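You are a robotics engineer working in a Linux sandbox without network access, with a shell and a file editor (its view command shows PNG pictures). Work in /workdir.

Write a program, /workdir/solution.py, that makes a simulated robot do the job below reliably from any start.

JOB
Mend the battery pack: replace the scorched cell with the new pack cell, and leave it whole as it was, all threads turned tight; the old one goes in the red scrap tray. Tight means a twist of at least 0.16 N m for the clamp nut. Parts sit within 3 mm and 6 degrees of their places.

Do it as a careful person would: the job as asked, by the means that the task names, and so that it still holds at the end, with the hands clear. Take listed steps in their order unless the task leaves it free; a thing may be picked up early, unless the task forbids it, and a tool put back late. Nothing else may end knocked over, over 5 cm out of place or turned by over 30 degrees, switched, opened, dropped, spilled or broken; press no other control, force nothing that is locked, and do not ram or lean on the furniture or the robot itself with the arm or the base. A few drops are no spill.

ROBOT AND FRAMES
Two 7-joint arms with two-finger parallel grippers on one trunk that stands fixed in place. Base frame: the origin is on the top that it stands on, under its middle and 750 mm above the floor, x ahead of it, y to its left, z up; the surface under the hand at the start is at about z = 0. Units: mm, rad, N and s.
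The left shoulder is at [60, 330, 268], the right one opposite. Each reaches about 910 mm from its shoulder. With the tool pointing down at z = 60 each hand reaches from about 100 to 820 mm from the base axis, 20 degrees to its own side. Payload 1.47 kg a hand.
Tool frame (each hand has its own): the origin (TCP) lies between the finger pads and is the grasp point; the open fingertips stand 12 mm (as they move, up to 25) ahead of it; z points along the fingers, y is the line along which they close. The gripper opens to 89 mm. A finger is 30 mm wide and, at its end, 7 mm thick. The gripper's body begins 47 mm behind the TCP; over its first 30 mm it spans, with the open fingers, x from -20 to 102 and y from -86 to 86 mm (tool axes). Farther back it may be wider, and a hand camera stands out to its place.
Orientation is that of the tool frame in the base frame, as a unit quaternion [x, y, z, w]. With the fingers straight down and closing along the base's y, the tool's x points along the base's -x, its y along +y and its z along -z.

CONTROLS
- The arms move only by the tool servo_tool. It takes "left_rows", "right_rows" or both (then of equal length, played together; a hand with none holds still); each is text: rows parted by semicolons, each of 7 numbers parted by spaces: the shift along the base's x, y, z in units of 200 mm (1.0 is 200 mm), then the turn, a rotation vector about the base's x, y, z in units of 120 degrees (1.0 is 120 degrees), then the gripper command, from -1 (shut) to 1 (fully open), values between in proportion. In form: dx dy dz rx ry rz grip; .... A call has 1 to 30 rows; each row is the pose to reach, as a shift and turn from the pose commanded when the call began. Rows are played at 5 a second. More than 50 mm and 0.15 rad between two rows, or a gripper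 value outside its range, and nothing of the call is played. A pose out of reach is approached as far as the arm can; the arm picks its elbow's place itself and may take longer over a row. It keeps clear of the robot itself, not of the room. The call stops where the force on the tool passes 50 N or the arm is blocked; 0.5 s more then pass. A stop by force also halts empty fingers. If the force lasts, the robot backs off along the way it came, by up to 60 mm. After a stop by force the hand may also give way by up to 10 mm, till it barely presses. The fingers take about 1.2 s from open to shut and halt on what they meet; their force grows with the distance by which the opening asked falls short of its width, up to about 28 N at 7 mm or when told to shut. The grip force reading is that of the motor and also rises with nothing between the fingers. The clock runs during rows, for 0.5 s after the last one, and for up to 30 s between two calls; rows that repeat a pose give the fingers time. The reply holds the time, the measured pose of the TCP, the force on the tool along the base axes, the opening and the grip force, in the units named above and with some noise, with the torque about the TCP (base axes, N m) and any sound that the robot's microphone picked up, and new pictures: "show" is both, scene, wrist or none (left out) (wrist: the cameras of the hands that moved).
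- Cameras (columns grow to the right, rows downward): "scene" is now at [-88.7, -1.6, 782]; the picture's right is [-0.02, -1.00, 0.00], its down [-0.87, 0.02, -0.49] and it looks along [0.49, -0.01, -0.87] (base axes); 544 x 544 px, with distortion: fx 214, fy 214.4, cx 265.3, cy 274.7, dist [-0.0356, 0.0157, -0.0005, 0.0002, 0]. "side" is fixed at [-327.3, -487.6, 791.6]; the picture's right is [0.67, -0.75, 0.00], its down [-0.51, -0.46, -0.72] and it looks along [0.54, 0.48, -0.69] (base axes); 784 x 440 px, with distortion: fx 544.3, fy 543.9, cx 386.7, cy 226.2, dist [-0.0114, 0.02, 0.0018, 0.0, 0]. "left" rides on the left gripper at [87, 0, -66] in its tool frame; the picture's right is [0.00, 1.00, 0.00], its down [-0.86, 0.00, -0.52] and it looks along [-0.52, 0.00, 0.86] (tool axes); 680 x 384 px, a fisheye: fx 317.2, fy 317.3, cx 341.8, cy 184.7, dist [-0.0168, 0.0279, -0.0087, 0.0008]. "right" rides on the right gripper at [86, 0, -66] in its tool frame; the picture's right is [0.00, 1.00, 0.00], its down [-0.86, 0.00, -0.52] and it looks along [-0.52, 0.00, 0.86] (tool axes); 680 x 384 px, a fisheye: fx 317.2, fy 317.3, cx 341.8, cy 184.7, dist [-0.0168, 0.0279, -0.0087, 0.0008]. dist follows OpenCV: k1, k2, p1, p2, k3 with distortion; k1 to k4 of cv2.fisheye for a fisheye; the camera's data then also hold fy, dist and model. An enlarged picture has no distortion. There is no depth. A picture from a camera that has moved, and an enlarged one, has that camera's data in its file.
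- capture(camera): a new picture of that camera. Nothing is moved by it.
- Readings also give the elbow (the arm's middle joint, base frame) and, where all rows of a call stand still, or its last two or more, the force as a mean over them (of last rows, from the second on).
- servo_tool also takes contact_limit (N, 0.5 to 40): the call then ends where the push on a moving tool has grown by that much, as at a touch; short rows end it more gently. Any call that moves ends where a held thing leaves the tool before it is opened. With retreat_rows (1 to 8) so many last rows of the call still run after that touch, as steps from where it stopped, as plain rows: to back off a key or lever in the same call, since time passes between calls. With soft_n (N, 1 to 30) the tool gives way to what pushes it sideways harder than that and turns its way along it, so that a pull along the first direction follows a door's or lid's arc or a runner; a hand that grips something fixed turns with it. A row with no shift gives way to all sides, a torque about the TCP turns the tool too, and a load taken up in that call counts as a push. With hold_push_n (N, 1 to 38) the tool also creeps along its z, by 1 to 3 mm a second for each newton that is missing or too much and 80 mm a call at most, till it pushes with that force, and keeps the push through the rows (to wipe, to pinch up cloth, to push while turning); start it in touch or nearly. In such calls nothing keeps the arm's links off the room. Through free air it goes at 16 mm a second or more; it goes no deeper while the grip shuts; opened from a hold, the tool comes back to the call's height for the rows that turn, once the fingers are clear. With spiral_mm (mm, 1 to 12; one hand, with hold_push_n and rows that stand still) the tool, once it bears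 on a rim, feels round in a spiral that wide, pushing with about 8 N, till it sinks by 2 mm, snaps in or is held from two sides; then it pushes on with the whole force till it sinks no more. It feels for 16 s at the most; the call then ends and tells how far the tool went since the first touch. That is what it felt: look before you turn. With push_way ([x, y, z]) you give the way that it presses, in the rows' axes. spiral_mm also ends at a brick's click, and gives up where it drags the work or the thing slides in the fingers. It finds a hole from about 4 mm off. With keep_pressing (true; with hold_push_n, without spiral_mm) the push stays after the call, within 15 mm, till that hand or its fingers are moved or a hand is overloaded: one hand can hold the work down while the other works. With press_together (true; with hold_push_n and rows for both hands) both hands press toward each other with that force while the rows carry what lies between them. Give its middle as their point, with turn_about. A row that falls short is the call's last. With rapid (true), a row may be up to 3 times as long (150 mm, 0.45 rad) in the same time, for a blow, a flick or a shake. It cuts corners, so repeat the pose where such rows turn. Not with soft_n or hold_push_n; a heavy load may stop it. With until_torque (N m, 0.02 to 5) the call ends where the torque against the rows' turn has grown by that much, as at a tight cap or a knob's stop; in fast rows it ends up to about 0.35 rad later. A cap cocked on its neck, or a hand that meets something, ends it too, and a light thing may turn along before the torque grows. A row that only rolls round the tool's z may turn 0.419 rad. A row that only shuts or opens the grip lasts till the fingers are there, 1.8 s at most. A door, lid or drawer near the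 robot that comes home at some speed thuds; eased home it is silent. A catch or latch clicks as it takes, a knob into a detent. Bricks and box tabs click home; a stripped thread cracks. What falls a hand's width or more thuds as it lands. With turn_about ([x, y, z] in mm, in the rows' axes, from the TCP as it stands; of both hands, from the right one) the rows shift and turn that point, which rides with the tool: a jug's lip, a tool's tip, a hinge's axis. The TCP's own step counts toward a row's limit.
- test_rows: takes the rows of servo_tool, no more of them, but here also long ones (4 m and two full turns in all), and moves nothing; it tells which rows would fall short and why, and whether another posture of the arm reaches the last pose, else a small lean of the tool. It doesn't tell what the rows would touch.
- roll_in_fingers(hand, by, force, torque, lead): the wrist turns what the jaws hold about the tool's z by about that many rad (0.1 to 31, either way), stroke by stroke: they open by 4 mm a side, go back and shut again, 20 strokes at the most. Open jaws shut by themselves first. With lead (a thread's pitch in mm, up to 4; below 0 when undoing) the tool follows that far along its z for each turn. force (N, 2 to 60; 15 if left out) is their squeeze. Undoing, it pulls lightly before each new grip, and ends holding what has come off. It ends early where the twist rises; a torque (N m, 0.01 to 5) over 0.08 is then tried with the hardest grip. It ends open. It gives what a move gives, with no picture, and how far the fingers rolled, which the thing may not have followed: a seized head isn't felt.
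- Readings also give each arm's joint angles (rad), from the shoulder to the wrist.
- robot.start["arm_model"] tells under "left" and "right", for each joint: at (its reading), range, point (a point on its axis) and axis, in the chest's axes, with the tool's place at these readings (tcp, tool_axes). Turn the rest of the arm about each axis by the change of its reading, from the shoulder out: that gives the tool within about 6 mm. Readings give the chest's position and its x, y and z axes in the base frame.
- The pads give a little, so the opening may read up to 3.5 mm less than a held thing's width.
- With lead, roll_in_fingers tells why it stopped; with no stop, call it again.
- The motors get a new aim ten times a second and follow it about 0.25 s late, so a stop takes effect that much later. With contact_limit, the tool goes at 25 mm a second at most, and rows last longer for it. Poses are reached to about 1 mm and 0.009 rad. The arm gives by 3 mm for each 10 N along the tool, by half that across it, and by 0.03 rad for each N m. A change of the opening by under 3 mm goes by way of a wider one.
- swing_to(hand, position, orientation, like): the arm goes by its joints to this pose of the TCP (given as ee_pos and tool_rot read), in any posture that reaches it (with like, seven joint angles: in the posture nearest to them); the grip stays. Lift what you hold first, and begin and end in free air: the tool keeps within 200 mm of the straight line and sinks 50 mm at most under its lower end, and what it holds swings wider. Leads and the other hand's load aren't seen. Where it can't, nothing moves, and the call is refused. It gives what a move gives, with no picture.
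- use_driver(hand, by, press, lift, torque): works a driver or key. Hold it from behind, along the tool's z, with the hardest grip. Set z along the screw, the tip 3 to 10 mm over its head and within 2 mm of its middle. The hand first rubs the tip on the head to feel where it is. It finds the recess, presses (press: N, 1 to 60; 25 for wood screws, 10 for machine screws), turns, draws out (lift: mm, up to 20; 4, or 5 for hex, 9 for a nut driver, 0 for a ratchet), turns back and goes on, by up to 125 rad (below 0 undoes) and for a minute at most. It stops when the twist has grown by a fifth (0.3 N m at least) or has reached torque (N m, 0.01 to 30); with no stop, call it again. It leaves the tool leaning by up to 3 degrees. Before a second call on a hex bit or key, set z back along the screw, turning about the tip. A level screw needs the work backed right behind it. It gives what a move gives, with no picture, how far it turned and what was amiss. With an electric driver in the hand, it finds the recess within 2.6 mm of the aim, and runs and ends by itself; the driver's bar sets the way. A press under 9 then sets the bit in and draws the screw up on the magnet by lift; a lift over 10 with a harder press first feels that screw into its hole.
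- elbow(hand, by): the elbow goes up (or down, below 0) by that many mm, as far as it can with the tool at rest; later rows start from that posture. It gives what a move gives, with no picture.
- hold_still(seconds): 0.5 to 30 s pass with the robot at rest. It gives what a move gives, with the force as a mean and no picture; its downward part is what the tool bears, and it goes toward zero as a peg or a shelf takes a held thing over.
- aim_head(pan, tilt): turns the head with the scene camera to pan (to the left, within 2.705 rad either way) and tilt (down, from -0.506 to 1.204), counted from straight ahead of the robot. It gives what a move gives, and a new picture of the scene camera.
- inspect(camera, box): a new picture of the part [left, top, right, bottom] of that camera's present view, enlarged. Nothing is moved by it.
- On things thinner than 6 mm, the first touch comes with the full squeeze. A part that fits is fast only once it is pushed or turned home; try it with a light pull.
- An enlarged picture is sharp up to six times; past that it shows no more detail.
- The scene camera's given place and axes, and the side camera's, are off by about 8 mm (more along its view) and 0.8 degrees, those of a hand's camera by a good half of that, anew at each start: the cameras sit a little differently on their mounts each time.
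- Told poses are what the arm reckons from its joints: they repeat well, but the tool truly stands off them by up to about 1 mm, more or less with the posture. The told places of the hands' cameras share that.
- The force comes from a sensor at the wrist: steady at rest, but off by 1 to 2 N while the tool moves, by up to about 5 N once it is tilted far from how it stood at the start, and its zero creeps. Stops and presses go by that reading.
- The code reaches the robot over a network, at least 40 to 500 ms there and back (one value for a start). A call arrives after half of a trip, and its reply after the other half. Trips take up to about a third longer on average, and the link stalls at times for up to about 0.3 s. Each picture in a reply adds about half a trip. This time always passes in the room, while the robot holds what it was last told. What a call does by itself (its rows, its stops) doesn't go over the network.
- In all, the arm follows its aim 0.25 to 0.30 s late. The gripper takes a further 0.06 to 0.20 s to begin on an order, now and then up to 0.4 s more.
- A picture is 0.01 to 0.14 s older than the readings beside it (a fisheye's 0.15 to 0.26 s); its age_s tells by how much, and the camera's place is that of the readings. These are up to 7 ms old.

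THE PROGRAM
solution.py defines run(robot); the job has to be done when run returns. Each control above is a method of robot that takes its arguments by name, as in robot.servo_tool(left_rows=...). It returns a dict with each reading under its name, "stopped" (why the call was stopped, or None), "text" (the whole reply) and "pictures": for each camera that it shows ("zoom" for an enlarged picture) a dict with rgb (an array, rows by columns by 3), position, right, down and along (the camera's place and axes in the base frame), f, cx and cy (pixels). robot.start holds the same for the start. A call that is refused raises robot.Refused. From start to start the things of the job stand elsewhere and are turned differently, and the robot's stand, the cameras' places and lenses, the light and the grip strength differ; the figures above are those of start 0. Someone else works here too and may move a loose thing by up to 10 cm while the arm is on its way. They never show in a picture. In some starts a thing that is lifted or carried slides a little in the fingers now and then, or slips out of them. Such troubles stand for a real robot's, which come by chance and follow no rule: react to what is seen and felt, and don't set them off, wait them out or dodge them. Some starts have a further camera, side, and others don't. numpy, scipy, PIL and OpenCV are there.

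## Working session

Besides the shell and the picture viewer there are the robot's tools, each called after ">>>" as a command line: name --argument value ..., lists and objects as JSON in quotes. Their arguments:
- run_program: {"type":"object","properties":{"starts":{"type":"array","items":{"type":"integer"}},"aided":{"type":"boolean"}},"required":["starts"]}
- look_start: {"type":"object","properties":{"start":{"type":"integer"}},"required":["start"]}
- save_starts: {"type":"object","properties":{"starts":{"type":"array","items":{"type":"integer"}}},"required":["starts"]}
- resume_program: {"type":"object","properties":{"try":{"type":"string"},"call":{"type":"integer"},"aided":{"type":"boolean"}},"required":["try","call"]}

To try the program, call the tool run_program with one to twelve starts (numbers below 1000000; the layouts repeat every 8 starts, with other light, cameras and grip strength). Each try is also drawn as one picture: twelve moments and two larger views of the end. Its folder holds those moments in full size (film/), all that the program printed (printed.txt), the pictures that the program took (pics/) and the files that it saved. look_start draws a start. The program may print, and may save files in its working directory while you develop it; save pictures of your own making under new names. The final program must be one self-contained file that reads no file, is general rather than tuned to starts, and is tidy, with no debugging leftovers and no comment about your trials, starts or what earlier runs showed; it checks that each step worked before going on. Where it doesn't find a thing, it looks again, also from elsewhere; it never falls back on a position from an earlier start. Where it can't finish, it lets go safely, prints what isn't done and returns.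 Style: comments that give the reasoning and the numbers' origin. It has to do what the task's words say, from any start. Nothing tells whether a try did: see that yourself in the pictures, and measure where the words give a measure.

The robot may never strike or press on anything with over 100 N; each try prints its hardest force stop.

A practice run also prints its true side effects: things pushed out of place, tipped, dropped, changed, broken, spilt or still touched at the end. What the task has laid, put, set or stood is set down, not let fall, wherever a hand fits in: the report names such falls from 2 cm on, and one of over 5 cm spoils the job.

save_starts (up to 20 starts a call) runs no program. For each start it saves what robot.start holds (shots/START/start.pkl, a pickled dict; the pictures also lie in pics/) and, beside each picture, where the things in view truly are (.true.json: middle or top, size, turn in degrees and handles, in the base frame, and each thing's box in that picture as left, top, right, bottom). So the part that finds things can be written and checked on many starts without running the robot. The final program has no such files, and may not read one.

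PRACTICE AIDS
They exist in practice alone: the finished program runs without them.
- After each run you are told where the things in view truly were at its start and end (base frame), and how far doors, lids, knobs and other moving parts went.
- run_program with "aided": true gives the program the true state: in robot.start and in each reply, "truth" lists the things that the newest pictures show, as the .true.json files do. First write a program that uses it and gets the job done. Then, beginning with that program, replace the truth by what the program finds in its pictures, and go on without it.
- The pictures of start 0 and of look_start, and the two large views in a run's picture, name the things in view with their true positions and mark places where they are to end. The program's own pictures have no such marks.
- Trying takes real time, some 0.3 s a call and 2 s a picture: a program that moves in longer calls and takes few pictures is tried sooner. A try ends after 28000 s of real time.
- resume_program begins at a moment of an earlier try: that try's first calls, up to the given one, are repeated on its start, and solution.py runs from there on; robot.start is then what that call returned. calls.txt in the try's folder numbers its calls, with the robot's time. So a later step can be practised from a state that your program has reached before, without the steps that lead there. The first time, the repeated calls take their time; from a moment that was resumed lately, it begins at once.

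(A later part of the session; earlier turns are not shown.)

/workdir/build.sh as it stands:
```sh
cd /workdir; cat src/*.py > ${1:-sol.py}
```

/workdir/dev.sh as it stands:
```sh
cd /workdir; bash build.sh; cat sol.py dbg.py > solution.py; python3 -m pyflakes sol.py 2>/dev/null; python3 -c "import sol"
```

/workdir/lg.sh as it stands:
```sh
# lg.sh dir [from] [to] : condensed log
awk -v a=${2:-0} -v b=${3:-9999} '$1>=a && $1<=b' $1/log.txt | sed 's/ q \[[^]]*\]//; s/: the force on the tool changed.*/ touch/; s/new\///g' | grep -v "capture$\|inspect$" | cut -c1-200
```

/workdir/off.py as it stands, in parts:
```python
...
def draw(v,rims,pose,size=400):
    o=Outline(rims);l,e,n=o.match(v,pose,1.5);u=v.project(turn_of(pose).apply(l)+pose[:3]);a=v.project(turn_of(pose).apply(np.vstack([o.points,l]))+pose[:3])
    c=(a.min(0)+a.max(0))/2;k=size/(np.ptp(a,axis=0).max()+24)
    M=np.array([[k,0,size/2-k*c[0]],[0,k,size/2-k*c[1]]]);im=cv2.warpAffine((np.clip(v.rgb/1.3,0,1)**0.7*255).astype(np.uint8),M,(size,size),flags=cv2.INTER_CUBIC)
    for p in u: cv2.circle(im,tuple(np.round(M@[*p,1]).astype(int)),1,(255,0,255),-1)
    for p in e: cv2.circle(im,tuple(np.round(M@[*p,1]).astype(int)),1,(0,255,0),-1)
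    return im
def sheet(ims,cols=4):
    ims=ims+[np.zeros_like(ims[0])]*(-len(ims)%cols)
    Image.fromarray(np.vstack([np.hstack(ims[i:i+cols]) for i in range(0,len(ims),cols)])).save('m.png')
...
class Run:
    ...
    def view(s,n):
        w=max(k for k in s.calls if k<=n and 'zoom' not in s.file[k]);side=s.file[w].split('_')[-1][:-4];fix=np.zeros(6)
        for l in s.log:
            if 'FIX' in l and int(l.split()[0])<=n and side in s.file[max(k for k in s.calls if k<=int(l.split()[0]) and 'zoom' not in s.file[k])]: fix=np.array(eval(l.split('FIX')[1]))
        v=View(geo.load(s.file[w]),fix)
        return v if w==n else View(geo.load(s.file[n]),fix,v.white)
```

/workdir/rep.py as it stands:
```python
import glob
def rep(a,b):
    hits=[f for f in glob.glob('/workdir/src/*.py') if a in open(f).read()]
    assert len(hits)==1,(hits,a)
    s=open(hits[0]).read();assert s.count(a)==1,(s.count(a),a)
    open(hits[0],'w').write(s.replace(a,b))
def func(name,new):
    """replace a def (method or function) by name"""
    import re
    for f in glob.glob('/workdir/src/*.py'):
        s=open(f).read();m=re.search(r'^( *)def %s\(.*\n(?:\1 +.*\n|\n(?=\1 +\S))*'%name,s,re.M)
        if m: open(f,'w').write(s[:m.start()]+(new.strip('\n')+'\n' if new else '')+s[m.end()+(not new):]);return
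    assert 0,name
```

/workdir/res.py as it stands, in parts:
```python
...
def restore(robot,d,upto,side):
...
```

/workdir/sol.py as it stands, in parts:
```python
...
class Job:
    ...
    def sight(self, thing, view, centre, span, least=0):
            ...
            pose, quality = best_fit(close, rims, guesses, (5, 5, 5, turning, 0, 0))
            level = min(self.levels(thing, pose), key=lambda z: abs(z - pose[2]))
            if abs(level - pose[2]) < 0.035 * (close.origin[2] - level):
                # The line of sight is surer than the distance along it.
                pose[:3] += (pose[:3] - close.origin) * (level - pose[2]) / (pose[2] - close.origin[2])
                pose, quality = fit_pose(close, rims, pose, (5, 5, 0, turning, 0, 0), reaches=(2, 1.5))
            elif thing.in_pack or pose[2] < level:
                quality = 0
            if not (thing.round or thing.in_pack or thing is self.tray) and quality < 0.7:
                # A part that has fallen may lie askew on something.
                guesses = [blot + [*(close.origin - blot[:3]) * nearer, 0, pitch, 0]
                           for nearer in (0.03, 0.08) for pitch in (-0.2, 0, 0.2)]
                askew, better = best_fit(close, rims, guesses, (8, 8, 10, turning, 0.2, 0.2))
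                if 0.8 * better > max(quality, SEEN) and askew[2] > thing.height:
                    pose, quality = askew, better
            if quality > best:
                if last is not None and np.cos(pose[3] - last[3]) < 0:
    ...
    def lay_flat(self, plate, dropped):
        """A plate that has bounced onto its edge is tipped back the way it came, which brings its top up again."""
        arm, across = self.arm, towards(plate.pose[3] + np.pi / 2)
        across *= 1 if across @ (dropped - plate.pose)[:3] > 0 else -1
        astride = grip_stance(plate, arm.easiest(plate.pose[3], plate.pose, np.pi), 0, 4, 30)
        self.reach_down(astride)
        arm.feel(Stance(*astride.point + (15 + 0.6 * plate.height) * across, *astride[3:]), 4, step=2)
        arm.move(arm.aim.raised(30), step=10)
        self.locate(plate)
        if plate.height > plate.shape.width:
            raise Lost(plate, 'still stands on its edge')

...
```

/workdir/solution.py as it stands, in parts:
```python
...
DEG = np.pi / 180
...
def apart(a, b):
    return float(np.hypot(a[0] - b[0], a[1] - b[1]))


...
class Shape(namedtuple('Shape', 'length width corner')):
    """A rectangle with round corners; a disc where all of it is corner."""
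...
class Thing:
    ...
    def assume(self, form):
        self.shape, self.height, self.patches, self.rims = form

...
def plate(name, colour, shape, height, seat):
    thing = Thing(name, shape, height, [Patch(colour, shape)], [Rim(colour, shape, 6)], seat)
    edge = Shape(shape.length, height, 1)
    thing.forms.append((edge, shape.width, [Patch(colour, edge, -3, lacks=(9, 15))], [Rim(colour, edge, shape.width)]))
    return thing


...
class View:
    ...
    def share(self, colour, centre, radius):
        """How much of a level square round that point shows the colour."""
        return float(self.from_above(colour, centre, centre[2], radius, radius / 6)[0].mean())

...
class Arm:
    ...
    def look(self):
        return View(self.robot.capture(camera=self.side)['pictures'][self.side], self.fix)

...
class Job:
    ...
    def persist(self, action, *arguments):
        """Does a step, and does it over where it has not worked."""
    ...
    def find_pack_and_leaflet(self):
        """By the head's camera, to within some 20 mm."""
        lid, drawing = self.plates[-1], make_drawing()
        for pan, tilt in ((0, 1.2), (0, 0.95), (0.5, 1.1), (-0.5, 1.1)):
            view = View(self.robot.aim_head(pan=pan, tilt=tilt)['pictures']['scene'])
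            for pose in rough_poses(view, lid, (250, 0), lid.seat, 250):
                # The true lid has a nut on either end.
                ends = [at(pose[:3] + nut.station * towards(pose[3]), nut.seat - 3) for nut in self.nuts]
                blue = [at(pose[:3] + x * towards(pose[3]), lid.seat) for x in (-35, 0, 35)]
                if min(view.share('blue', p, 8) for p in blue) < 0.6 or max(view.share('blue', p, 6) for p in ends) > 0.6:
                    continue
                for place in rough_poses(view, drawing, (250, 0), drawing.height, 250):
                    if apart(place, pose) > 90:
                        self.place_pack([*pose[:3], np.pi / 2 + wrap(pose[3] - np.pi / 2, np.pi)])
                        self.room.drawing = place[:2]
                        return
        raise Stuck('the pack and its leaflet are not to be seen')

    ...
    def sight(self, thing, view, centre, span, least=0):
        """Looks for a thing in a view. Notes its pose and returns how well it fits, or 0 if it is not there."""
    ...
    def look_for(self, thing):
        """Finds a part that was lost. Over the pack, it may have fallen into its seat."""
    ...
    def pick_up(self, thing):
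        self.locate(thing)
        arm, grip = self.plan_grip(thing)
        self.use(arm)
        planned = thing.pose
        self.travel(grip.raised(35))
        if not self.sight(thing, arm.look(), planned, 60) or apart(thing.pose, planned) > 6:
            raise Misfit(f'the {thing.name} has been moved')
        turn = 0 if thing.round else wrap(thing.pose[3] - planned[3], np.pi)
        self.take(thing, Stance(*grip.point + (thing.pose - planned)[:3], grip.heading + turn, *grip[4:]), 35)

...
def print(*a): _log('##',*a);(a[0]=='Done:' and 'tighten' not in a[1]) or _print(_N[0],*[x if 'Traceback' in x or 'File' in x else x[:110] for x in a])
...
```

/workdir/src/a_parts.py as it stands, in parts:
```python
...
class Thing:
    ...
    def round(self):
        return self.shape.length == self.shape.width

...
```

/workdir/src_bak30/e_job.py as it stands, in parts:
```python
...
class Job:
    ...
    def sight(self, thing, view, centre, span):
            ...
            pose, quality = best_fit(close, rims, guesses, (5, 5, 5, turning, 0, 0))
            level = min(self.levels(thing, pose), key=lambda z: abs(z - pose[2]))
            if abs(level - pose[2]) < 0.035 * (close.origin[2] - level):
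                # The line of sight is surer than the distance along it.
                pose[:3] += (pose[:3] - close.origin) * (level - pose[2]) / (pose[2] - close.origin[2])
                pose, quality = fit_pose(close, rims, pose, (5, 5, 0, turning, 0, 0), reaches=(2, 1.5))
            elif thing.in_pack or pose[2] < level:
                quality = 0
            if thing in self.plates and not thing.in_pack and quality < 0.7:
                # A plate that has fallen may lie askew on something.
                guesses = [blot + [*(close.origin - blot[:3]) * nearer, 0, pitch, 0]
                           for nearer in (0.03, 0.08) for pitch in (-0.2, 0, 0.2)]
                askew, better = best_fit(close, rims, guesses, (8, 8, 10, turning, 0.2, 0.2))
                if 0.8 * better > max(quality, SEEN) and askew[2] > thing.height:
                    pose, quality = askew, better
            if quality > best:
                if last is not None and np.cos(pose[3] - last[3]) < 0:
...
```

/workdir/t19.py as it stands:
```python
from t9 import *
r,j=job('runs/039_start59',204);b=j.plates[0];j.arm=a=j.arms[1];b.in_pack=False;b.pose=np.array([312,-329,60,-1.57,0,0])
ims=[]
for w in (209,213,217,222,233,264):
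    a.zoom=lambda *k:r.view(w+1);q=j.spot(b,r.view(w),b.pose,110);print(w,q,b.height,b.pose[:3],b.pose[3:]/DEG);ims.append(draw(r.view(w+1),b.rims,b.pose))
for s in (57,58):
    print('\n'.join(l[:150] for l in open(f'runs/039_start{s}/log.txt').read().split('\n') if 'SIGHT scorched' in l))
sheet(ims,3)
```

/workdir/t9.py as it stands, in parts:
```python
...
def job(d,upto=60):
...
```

View /workdir/m.png

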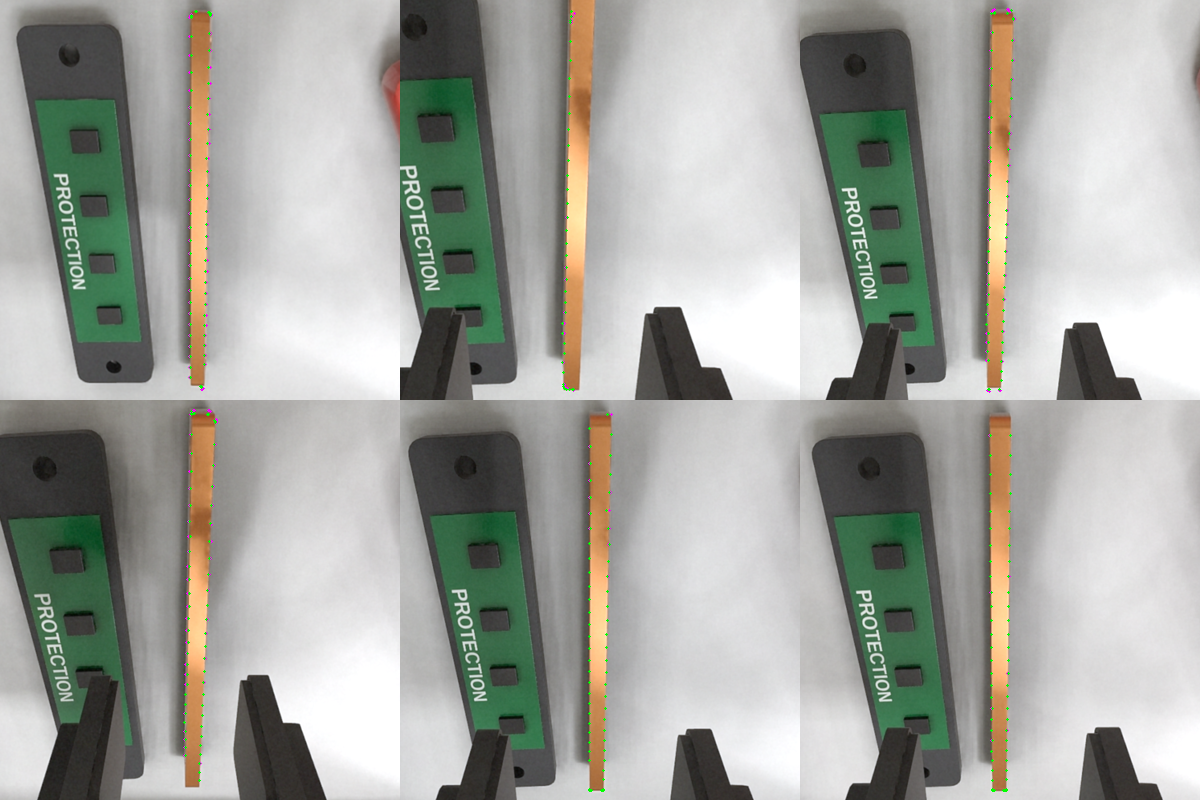

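```bash
cd /workdir; cat > e.py <<'EOF'
from rep import *
rep("edge = Shape(shape.length, height, 1)","edge = Shape(shape.length - shape.corner, height, 1)")
EOF
python3 e.py; bash dev.sh; python3 t19.py | head -6
cat > t20.py <<'EOF'
from t9 import *
r,j=job('runs/039_start57',230);b=j.old_cell;j.arm=a=j.arms[1];b.in_pack=False;b.assume(b.forms[1])
ims=[]
for w in (255,278,301,317):
    b.pose=np.array([140.2,-194.2,18,60.2*DEG,0,0])
    a.zoom=lambda *k:r.view(w+1);q=j.sight(b,r.view(w),b.pose,60);print(w,q,b.height,b.pose[:3],b.pose[3:]/DEG);ims.append(draw(r.view(w+1),b.rims,b.pose))
sheet(ims,4)
EOF
python3 t20.py
cat > x9.py <<'EOF'
def _run(robot):
    j=restore(robot,'039_start59',204,1);b=j.plates[0];b.in_pack=False;b.pose=np.array([312.4,-329.4,69,-np.pi/2,0,0])
    try:
        j.look_for(b);j.persist(j.take_off,b)
    except Stuck as e: print(str(e))
EOF
cat res.py x9.py >> solution.py
```

```text
209 0.9761904761904762 18 [ 329.48 -336.67   19.07] [267.52   2.17   2.01]
213 0.38636363636363635 6 [ 335.12 -323.55    6.  ] [267.38  -0.    -0.  ]
217 0.8333333333333334 18 [ 329.36 -335.34   18.  ] [267.26  -0.    -0.  ]
222 0.38636363636363635 6 [ 335.04 -320.67    6.  ] [267.36  -0.    -0.  ]
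233 0.8690476190476191 18 [ 332.64 -335.5    18.  ] [267.3  -0.   -0. ]
264 0.8928571428571429 18 [ 333.57 -335.71   18.  ] [267.34  -0.    -0.  ]
255 0 18 [ 140.2 -194.2   18. ] [60.2  0.   0. ]
278 0 18 [ 140.2 -194.2   18. ] [60.2  0.   0. ]
301 0 18 [ 140.2 -194.2   18. ] [60.2  0.   0. ]
317 0 18 [ 140.2 -194.2   18. ] [60.2  0.   0. ]
```

>>> resume_program --try "039_start59" --call 206 --aided true

```text
start 59: the program ran to its end; ended at 615 s after 47 calls; force stops 0; side effects: none; picture: runs/040_start59/film.png
truly, at the start (base frame, mm): battery pack base middle [108.0, -10.0, 59.0], turned -89.0 degrees; pack cell middle [107.0, 29.0, 42.0], turned -89.0 degrees; pack cell middle [108.0, 3.0, 42.0], turned -89.0 degrees; pack cell middle [201.0, 337.0, 37.0], turned -112.0 degrees; pack cell middle [109.0, -49.0, 42.0], turned -89.0 degrees; cell spacer middle [108.0, -10.0, 60.0], turned -89.0 degrees; copper bus bar middle [108.0, -10.0, 78.0], turned -89.0 degrees; pressure pad middle [108.0, -10.0, 85.0], turned -89.0 degrees; protection board middle [108.0, -10.0, 94.0], turned -89.0 degrees; pack lid middle [108.0, -10.0, 102.0], turned -89.0 degrees; clamp nut middle [106.0, 54.0, 114.0], turned -89.0 degrees; clamp nut middle [110.0, -74.0, 114.0], turned -89.0 degrees; scorched cell middle [108.0, -23.0, 42.0], turned -89.0 degrees; red scrap tray top [204.0, -347.0, 4.0], turned -64.0 degrees; cloth tray middle [543.0, -255.0, 11.0], turned -90.0 degrees; leaflet middle [301.0, -9.0, 133.0], turned -89.0 degrees
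truly, at the end (base frame, mm): battery pack base middle [110.0, -8.0, 59.0], turned -89.0 degrees; pack cell middle [109.0, 31.0, 43.0], turned -89.0 degrees; pack cell middle [110.0, 5.0, 43.0], turned -89.0 degrees; pack cell middle [201.0, 337.0, 37.0], turned -112.0 degrees; pack cell middle [110.0, -47.0, 43.0], turned -89.0 degrees; cell spacer middle [110.0, -9.0, 60.0], turned -90.0 degrees; copper bus bar middle [312.0, -331.0, 3.0], turned 90.0 degrees; pressure pad middle [324.0, -450.0, 4.0], turned -180.0 degrees; protection board middle [372.0, -331.0, 6.0], turned 90.0 degrees; pack lid middle [457.0, -534.0, 5.0], turned 90.0 degrees; clamp nut middle [228.0, -511.0, 8.0], turned 78.0 degrees; clamp nut middle [529.0, -474.0, 8.0], turned -105.0 degrees; scorched cell middle [110.0, -21.0, 43.0], turned -89.0 degrees; red scrap tray top [204.0, -347.0, 4.0], turned -64.0 degrees; scrap tray middle [204.0, -347.0, 13.0], turned -64.0 degrees; cloth tray middle [543.0, -255.0, 11.0], turned -90.0 degrees
```

```bash
cd /workdir; bash lg.sh runs/040_start59 | cut -c1-170 | head -30; bash lg.sh runs/039_start57 249 257 | cut -c1-170
```

```text
1 t539 _run/look_for/locate/lookouts/travel r [ 312.6 -329.5 159.3] f [-0.26 -0.4 0.27] tq -0.01 w 38.1 g 0.1  
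4 t539 SIGHT bus bar 0 0.15 0.28 0.28 0.26 0.26 0
5 t539 SIGHT bus bar [ 329.28 -336.18 20.95 267.38 0.09] 0.60 1.00 0.81 1.00 0.75 ERR [-0.72 -1.18 2.95] 0.4 tilt 90
6 t544 _run/look_for/locate/travel r [ 329.3 -336.3 111.1] f [ 0.08 -0.54 0.07] tq 0.0 w 25.5 g 0.0  
9 t544 SIGHT bus bar [ 323.37 -334.47 16.36 267.35 0.09] 0.39 0.43 0.03 0.00 0.26 ERR [-6.63 0.53 -1.64] 0.3 tilt 90
10 t544 SIGHT bus bar [ 329.56 -335.48 18. 267.4 -0. ] 0.98 0.98 0.98 0.85 ERR [-0.44 -0.48 0. ] 0.4 tilt 90
11 t552 _run/look_for/lay_flat/reach_down/travel r [ 329.3 -335.8 64.2] f [-0.4 -0.6 0.5] tq 0.0 w 36.1 g 0.0  
12 t554 _run/look_for/lay_flat/reach_down/settle r [ 329.4 -335.9 64.4] f [-0.17 -0.44 0.3 ] tq 0.0 w 36.1 g 0.1  
13 t556 _run/look_for/lay_flat/reach_down/feel r [ 330.1 -335.4 39.1] f [-0.3 -0.3 0.5] tq 0.0 w 36.1 g 0.1  
14 t560 _run/look_for/lay_flat/feel r [ 303.7 -334.4 38.5] f [-0.1 -0.3 0.3] tq 0.0 w 36.1 g 0.0  
15 t562 _run/look_for/lay_flat r [ 303.8 -334.6 68.7] f [-0.1 -0.3 0.5] tq -0.01 w 36.1 g 0.0  
16 t569 _run/look_for/lay_flat/locate/lookouts/travel r [ 330.1 -335.2 197.2] f [-0.2 -0.3 0.3] tq 0.0 w 26.0 g 0.1  
17 t571 _run/look_for/lay_flat/locate/lookouts/travel r [ 329.8 -335.8 108. ] f [-0.2 -0.2 0.6] tq 0.01 w 25.5 g 0.0  
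19 t571 SIGHT bus bar [ 320.21 -333.83 6. 267.36 -0. ] 0.97 0.97 0.09 0.97 ERR [-0.79 1.17 0. ] 0.4 tilt 180
20 t574 _run/look_for/lay_flat/locate/travel r [ 320.3 -334. 95.9] f [-0.06 -0.35 0.24] tq 0.0 w 38.4 g 0.1  
22 t574 SIGHT bus bar [ 320.32 -334.12 6. 267.38 -0. ] 0.95 0.95 0.95 0.98 ERR [-0.68 0.88 0. ] 0.4 tilt 180
23 t578 take_off/pick_up/locate/lookouts/travel r [ 320.4 -334.1 96. ] f [-0.23 -0.33 0.33] tq 0.0 w 38.4 g 0.0  
25 t578 SIGHT bus bar [ 320.31 -334.13 6. 267.37 -0. ] 0.95 0.95 0.95 1.00 ERR [-0.69 0.87 0. ] 0.4 tilt 180
26 t578 take_off/pick_up/plan_grip/leads_to/reaches test_rows every row is in reach
27 t582 take_off/pick_up/travel r [ 320. -333.8 61.1] f [ 0.04 -0.52 0.09] tq 0.0 w 31.9 g 0.1  
29 t582 SIGHT bus bar [ 320.57 -333.84 6. 267.37 -0. ] 0.95 0.95 0.95 0.97 ERR [-0.43 1.16 0. ] 0.4 tilt 180
30 t586 take_off/pick_up/take/reach_down/travel r [ 320.5 -333.9 51.1] f [-0.31 -0.31 0.22] tq 0.0 w 31.9 g 0.1  
31 t588 take_off/pick_up/take/reach_down/settle r [ 320.6 -333.9 51.2] f [-0.36 -0.37 0.27] tq 0.01 w 31.9 g 0.1  
32 t590 take_off/pick_up/take/reach_down/feel r [ 320.9 -333.7 26.4] f [ 0. -0.5 0.7] tq 0.0 w 31.9 g 0.0  
33 t592 take_off/pick_up/take/grasp/set_opening r [ 320.6 -333.8 26.1] f [-0.37 -0.23 0.55] tq 0.0 w 17.9 g 27.7  
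34 t594 take_off/pick_up/take/lift_load/lift_out r [ 320.5 -333.9 28. ] f [-0.31 -0.2 -0.99] tq -0.01 w 17.9 g 27.9  
35 t596 take_off/pick_up/take/lift_load/lift_out r [ 321.1 -333.9 31. ] f [-0.59 -0.3 -1.12] tq -0.01 w 17.9 g 28.1  
36 t598 take_off/pick_up/take/lift_load/lift_out r [ 320.5 -333.7 61.6] f [-0.53 -0.37 -1.12] tq 0.0 w 17.9 g 27.7  
37 t598 take_off/park/parking_place/<genexpr>/leads_to/reaches test_rows every row is in reach
38 t601 take_off/park/set_down/travel r [ 312.5 -330.1 61.2] f [-0.25 -0.35 -1.11] tq 0.0 w 17.9 g 28.0  
249 t477 SIGHT scorched cell [ 140.2 -194.2 18. 60.2 0. ] 0.81 0.80 0.81 0.88 ERR [ 0.2 1.8 -3. ] -89.8 tilt 90
250 t477 scrap/pick_up/plan_grip/leads_to/reaches test_rows every row is in reach
251 t481 scrap/pick_up/_travel2/travel r [ 151.9 -172.1 65.6] f [-0.1 -0.1 0.9] tq 0.01 w 31.9 g 0.0  
256 t481 SIGHT scorched cell [ 149.1 -183.9 20.8 61.2 -9.9] 0.44 0.59 0.45 0.55 0.36 ERR [ 9.1 12.1 -0.2] -88.8 tilt 90
256 t481 ## Trying again: the scorched cell has been moved
257 t483 back_off/set_opening r [ 152. -172.1 65.7] f [-0.3 -0.2 0.6] tq 0.01 w 40.0 g 0.2  
```

View /workdir/m.png

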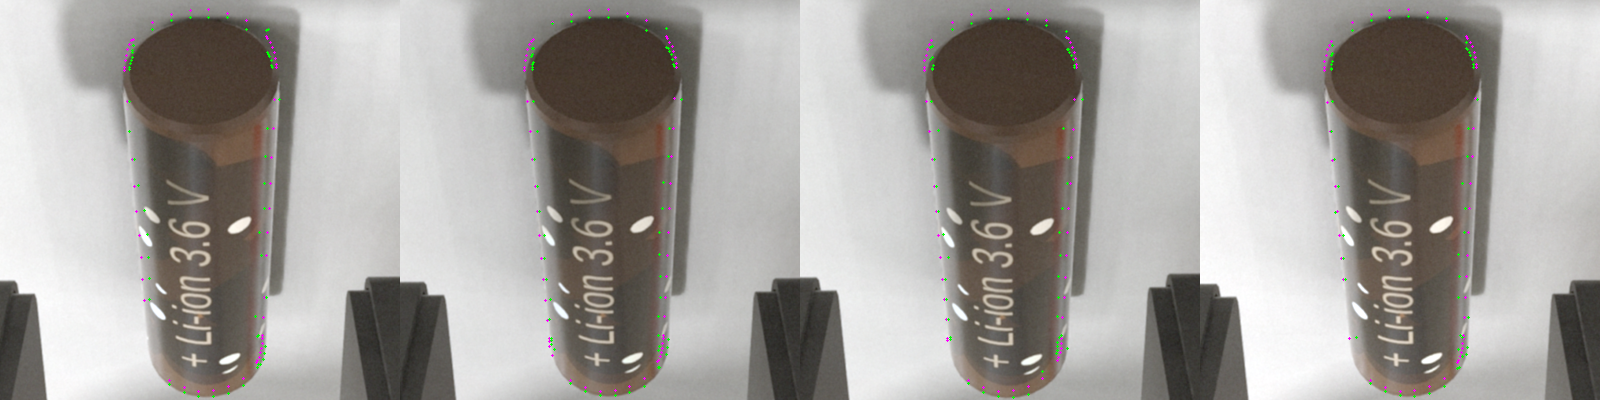

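```bash
cd /workdir; cat > t20.py <<'EOF'
from t9 import *
r,j=job('runs/039_start57',230);b=j.old_cell;j.arm=a=j.arms[1];b.in_pack=False;b.assume(b.forms[1])
for e in (256,279,302,318):
    w=max(k for k in r.calls if k<=e and 'zoom' not in r.file[k])
    b.pose=np.array([140.2,-194.2,18,60.2*DEG,0,0])
    a.zoom=lambda *k:r.view(e);q=j.sight(b,r.view(w),b.pose,60);print(w,q,b.height,b.pose[:3],b.pose[3:]/DEG)
r2=Run('runs/040_start59');r1=Run('runs/039_start59')
print(r2.file)
fs=[r1.file[195],r1.file[194],r2.file[22],r2.file[21]]
sheet([cv2.resize(np.array(Image.open(f).convert('RGB')),(600,600)) for f in fs[::2]],2)
EOF
python3 t20.py
```

```text
252 0.6875 18 [ 147.24 -188.49   20.73] [ 61.68 -14.61   5.88]
275 0.578125 18 [ 140.4  -192.93   20.45] [ 60.58  -4.7  -19.66]
298 0.671875 18 [ 146.71 -189.29   21.27] [ 61.47 -11.99   3.73]
314 0.65625 18 [ 147.94 -188.07   22.38] [ 61.26 -12.8    8.56]
{2: 'runs/040_start59/pics/251_right.png', 3: 'runs/040_start59/pics/252_zoom.png', 4: 'runs/040_start59/pics/253_zoom.png', 5: 'runs/040_start59/pics/254_zoom.png', 7: 'runs/040_start59/pics/256_right.png', 8: 'runs/040_start59/pics/257_zoom.png', 9: 'runs/040_start59/pics/259_zoom.png', 10: 'runs/040_start59/pics/260_zoom.png', 18: 'runs/040_start59/pics/268_right.png', 19: 'runs/040_start59/pics/269_zoom.png', 21: 'runs/040_start59/pics/271_right.png', 22: 'runs/040_start59/pics/273_zoom.png', 24: 'runs/040_start59/pics/275_right.png', 25: 'runs/040_start59/pics/276_zoom.png', 28: 'runs/040_start59/pics/279_right.png', 29: 'runs/040_start59/pics/280_zoom.png', 39: 'runs/040_start59/pics/290_right.png', 40: 'runs/040_start59/pics/291_zoom.png', 46: 'runs/040_start59/pics/298_right.png', 47: 'runs/040_start59/pics/299_zoom.png'}
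```

View /workdir/m.png

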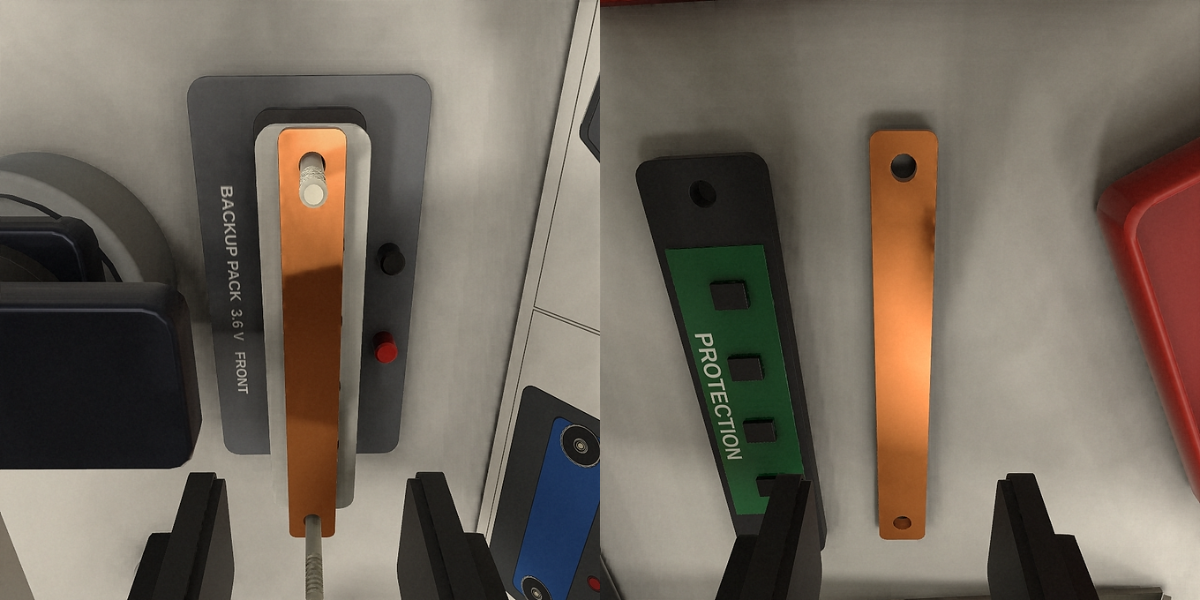

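```bash
cd /workdir; cat > e.py <<'EOF'
from rep import *
rep('''"""A plate that has bounced onto its edge is tipped back the way it came, which brings its top up again."""''','''"""A plate that has bounced onto its edge is tipped back the way it came, where there is room."""''')
rep("if not (thing.round or thing.in_pack or thing is self.tray) and quality < 0.7:","if thing in self.plates and not thing.in_pack and quality < 0.7:")
EOF
python3 e.py; bash dev.sh
cat > t20.py <<'EOF'
from t9 import *
for W,L in ((18,63.5),(17,63.5),(16.5,63.5),(17,65)):
  print(W,L)
  for s,es,p in ((57,(235,242,256,279,302,318),(140.2,-194.2,18,60.2*DEG)),(58,(263,270,284),(238,-479,18,9*DEG)),(58,(339,346),(349,-461.7,18,90*DEG)),(58,(375,),(229.7,-304.9,22,74.5*DEG))):
    r,j=job(f'runs/039_start{s}',230);b=j.old_cell;j.arm=a=j.arms[1];b.in_pack=False;b.assume(b.forms[1]);b.rims=[b.rims[0]._replace(shape=Shape(L,W,1))];o=[]
    for e in es:
        w=max(k for k in r.calls if k<=e and 'zoom' not in r.file[k])
        b.pose=np.array([*p,0,0])
        a.zoom=lambda *k:r.view(e);q=j.sight(b,r.view(w),b.pose,60);o.append('%d %.2f %s'%(e,q,(b.pose[:2]-p[:2]).round(1)))
    print('  ',' | '.join(o))
EOF
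python3 t20.py
```

```text
18 63.5
   235 0.69 [ 0.1 -0.5] | 242 0.84 [-0.1 -0.2] | 256 0.00 [0. 0.] | 279 0.00 [0. 0.] | 302 0.00 [0. 0.] | 318 0.00 [0. 0.]
   263 0.75 [ 0.3 -0.3] | 270 0.80 [-0.2 -0.1] | 284 0.56 [-0.6 -0.4]
   339 0.84 [-0.1 -0.1] | 346 0.70 [ 0.4 -0.1]
   375 0.64 [-0.7 -2.5]
17 63.5
   235 0.61 [-0.1 -0.3] | 242 0.65 [-0.2 -0.2] | 256 0.00 [0. 0.] | 279 0.00 [0. 0.] | 302 0.00 [0. 0.] | 318 0.00 [0. 0.]
   263 0.66 [0.2 0. ] | 270 0.68 [-0.2 -0. ] | 284 0.66 [-0.7 -0.4]
   339 0.61 [-0.3  0. ] | 346 0.68 [ 0.3 -0. ]
   375 0.60 [-0.9 -2.4]
16.5 63.5
   235 0.58 [-0.4 -0.3] | 242 0.61 [-0.4 -0.1] | 256 0.00 [0. 0.] | 279 0.00 [0. 0.] | 302 0.00 [0. 0.] | 318 0.00 [0. 0.]
   263 0.63 [0.2 0.3] | 270 0.60 [-0.2  0.1] | 284 0.56 [-0.6 -0.3]
   339 0.63 [-0.4  0.1] | 346 0.61 [-0.  -0.1]
   375 0.68 [-1.  -2.5]
17 65
   235 0.55 [0.1 0.4] | 242 0.60 [ 0.4 -0. ] | 256 0.00 [0. 0.] | 279 0.00 [0. 0.] | 302 0.00 [0. 0.] | 318 0.00 [0. 0.]
   263 0.60 [0.6 0.1] | 270 0.65 [0.4 0.2] | 284 0.60 [-0.2 -0.4]
   339 0.56 [-0.4 -0.5] | 346 0.60 [ 0.2 -0.5]
   375 0.00 [0. 0.]
```

```bash
cd /workdir; cat > t20.py <<'EOF'
from t9 import *
import sol
_f=sol.fit_pose
def f(*a,**k):
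    r=_f(*a,**k);print('     fit',r[0][:3],'%.2f'%r[1]);return r
sol.fit_pose=f
s,es,p=(57,(256,279),(140.2,-194.2,18,60.2*DEG))
r,j=job(f'runs/039_start{s}',230);b=j.old_cell;j.arm=a=j.arms[1];b.in_pack=False;b.assume(b.forms[1])
for e in es:
    w=max(k for k in r.calls if k<=e and 'zoom' not in r.file[k])
    b.pose=np.array([*p,0,0]);print(r.view(e).origin)
    a.zoom=lambda *k:r.view(e);q=j.sight(b,r.view(w),b.pose,60);print(e,q)
EOF
python3 t20.py; grep -n "def sight" -A38 src/e_job.py
```

```text
[208.3  -77.93 106.98]
     fit [ 135.72 -200.83   10.58] 0.42
     fit [ 135.72 -200.83   10.58] 0.42
     fit [ 138.23 -199.24   14.22] 0.55
     fit [ 146.96 -256.26   20.41] 0.22
     fit [ 150.99 -244.49   17.95] 0.14
     fit [ 145.51 -259.68   18.  ] 0.20
     fit [  75.46 -216.99   21.52] 0.11
     fit [  88.58 -212.45   17.92] 0.14
     fit [  88.66 -212.32   18.  ] 0.14
     fit [ 138.23 -199.24   14.22] 0.55
     fit [ 135.72 -200.83   10.58] 0.42
     fit [ 138.23 -199.24   14.22] 0.55
256 0
[208.38 -78.93 107.1 ]
     fit [ 135.37 -204.07    7.2 ] 0.38
     fit [ 135.37 -204.07    7.2 ] 0.38
     fit [ 136.61 -202.37   10.11] 0.53
     fit [ 147.23 -257.31   21.31] 0.09
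     fit [ 151.99 -244.84   17.89] 0.14
     fit [ 152.08 -244.64   18.  ] 0.14
     fit [  81.13 -221.89   19.22] 0.19
     fit [  90.23 -212.22   18.2 ] 0.14
     fit [  80.03 -223.28   18.  ] 0.22
     fit [ 136.61 -202.37   10.11] 0.53
     fit [ 135.37 -204.07    7.2 ] 0.38
     fit [ 136.61 -202.37   10.11] 0.53
279 0
230:    def sight(self, thing, view, centre, span, least=0):
231-        """Looks for a thing in a view. Notes its pose and returns how well it fits, or 0 if it is not there."""
232-        rims, last = self.rims_of(thing), thing.pose
233-        turning = 0 if thing.round else 0.1
234-        heights = {round(z / 25): z for z in self.levels(thing, centre, span / 3)[::-1]}.values()
235-        blots = [blot for z in heights for blot in rough_poses(view, thing, centre, z, span)]
236-        # One small outline by itself is more easily matched by chance.
237-        best = least = max(least, 0.5 if len(rims) == 1 and thing.shape.length < 70 else SEEN)
238-        for blot in sorted(blots, key=lambda blot: apart(blot, centre)) + [last] * (last is not None):
239-            if not thing.in_pack and self.is_taken(blot, thing):
240-                continue
241-            close = self.arm.zoom(view, thing, blot)
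242-            guesses = [blot] + rough_poses(close, thing, blot, blot[2], 10, 1)
243-            if last is not None and apart(last, blot) < 25:
244-                guesses.append(last * [1, 1, 1, 1, 0, 0])
245-            pose, quality = best_fit(close, rims, guesses, (5, 5, 5, turning, 0, 0))
246-            level = min(self.levels(thing, pose), key=lambda z: abs(z - pose[2]))
247-            if abs(level - pose[2]) < 0.035 * (close.origin[2] - level):
248-                # The line of sight is surer than the distance along it.
249-                pose[:3] += (pose[:3] - close.origin) * (level - pose[2]) / (pose[2] - close.origin[2])
250-                pose, quality = fit_pose(close, rims, pose, (5, 5, 0, turning, 0, 0), reaches=(2, 1.5))
251-            elif thing.in_pack or pose[2] < level:
252-                quality = 0
253-            if thing in self.plates and not thing.in_pack and quality < 0.7:
254-                # A part that has fallen may lie askew on something.
255-                guesses = [blot + [*(close.origin - blot[:3]) * nearer, 0, pitch, 0]
256-                           for nearer in (0.03, 0.08) for pitch in (-0.2, 0, 0.2)]
257-                askew, better = best_fit(close, rims, guesses, (8, 8, 10, turning, 0.2, 0.2))
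258-                if 0.8 * better > max(quality, SEEN) and askew[2] > thing.height:
259-                    pose, quality = askew, better
260-            if quality > best:
261-                if last is not None and np.cos(pose[3] - last[3]) < 0:
262-                    pose[3:] = pose[3] + np.pi, -pose[4], -pose[5]
263-                thing.pose, best = pose, quality
264-            if best > SURE:
265-                break
266-        return best if best > least else 0
267-
268-    def spot(self, thing, view, centre, span):
```

```bash
cd /workdir; cat > e.py <<'EOF'
from rep import *
rep('''        if not self.sight(thing, arm.look(), planned, 60) or apart(thing.pose, planned) > 6:
''','''        # From so near, a lying cell mirrors the table and has no clear outline; there the grip has to tell.
        seen = thing.rims[0].barrel or self.sight(thing, arm.look(), planned, 60)
        if not seen or apart(thing.pose, planned) > 6:
''')
rep('''                if min(view.share('blue', p, 8) for p in blue) < 0.6 or max(view.share('blue', p, 6) for p in ends) > 0.6:
                    continue
''','''                if not min(view.share('blue', p, 8) for p in blue) > 0.6 > max(view.share('blue', p, 6) for p in ends):
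                    continue
''')
EOF
python3 e.py; bash dev.sh; awk 'length>120{print FILENAME": "FNR}' src/*.py; grep -c INJECT solution.py
```

```text
0
```

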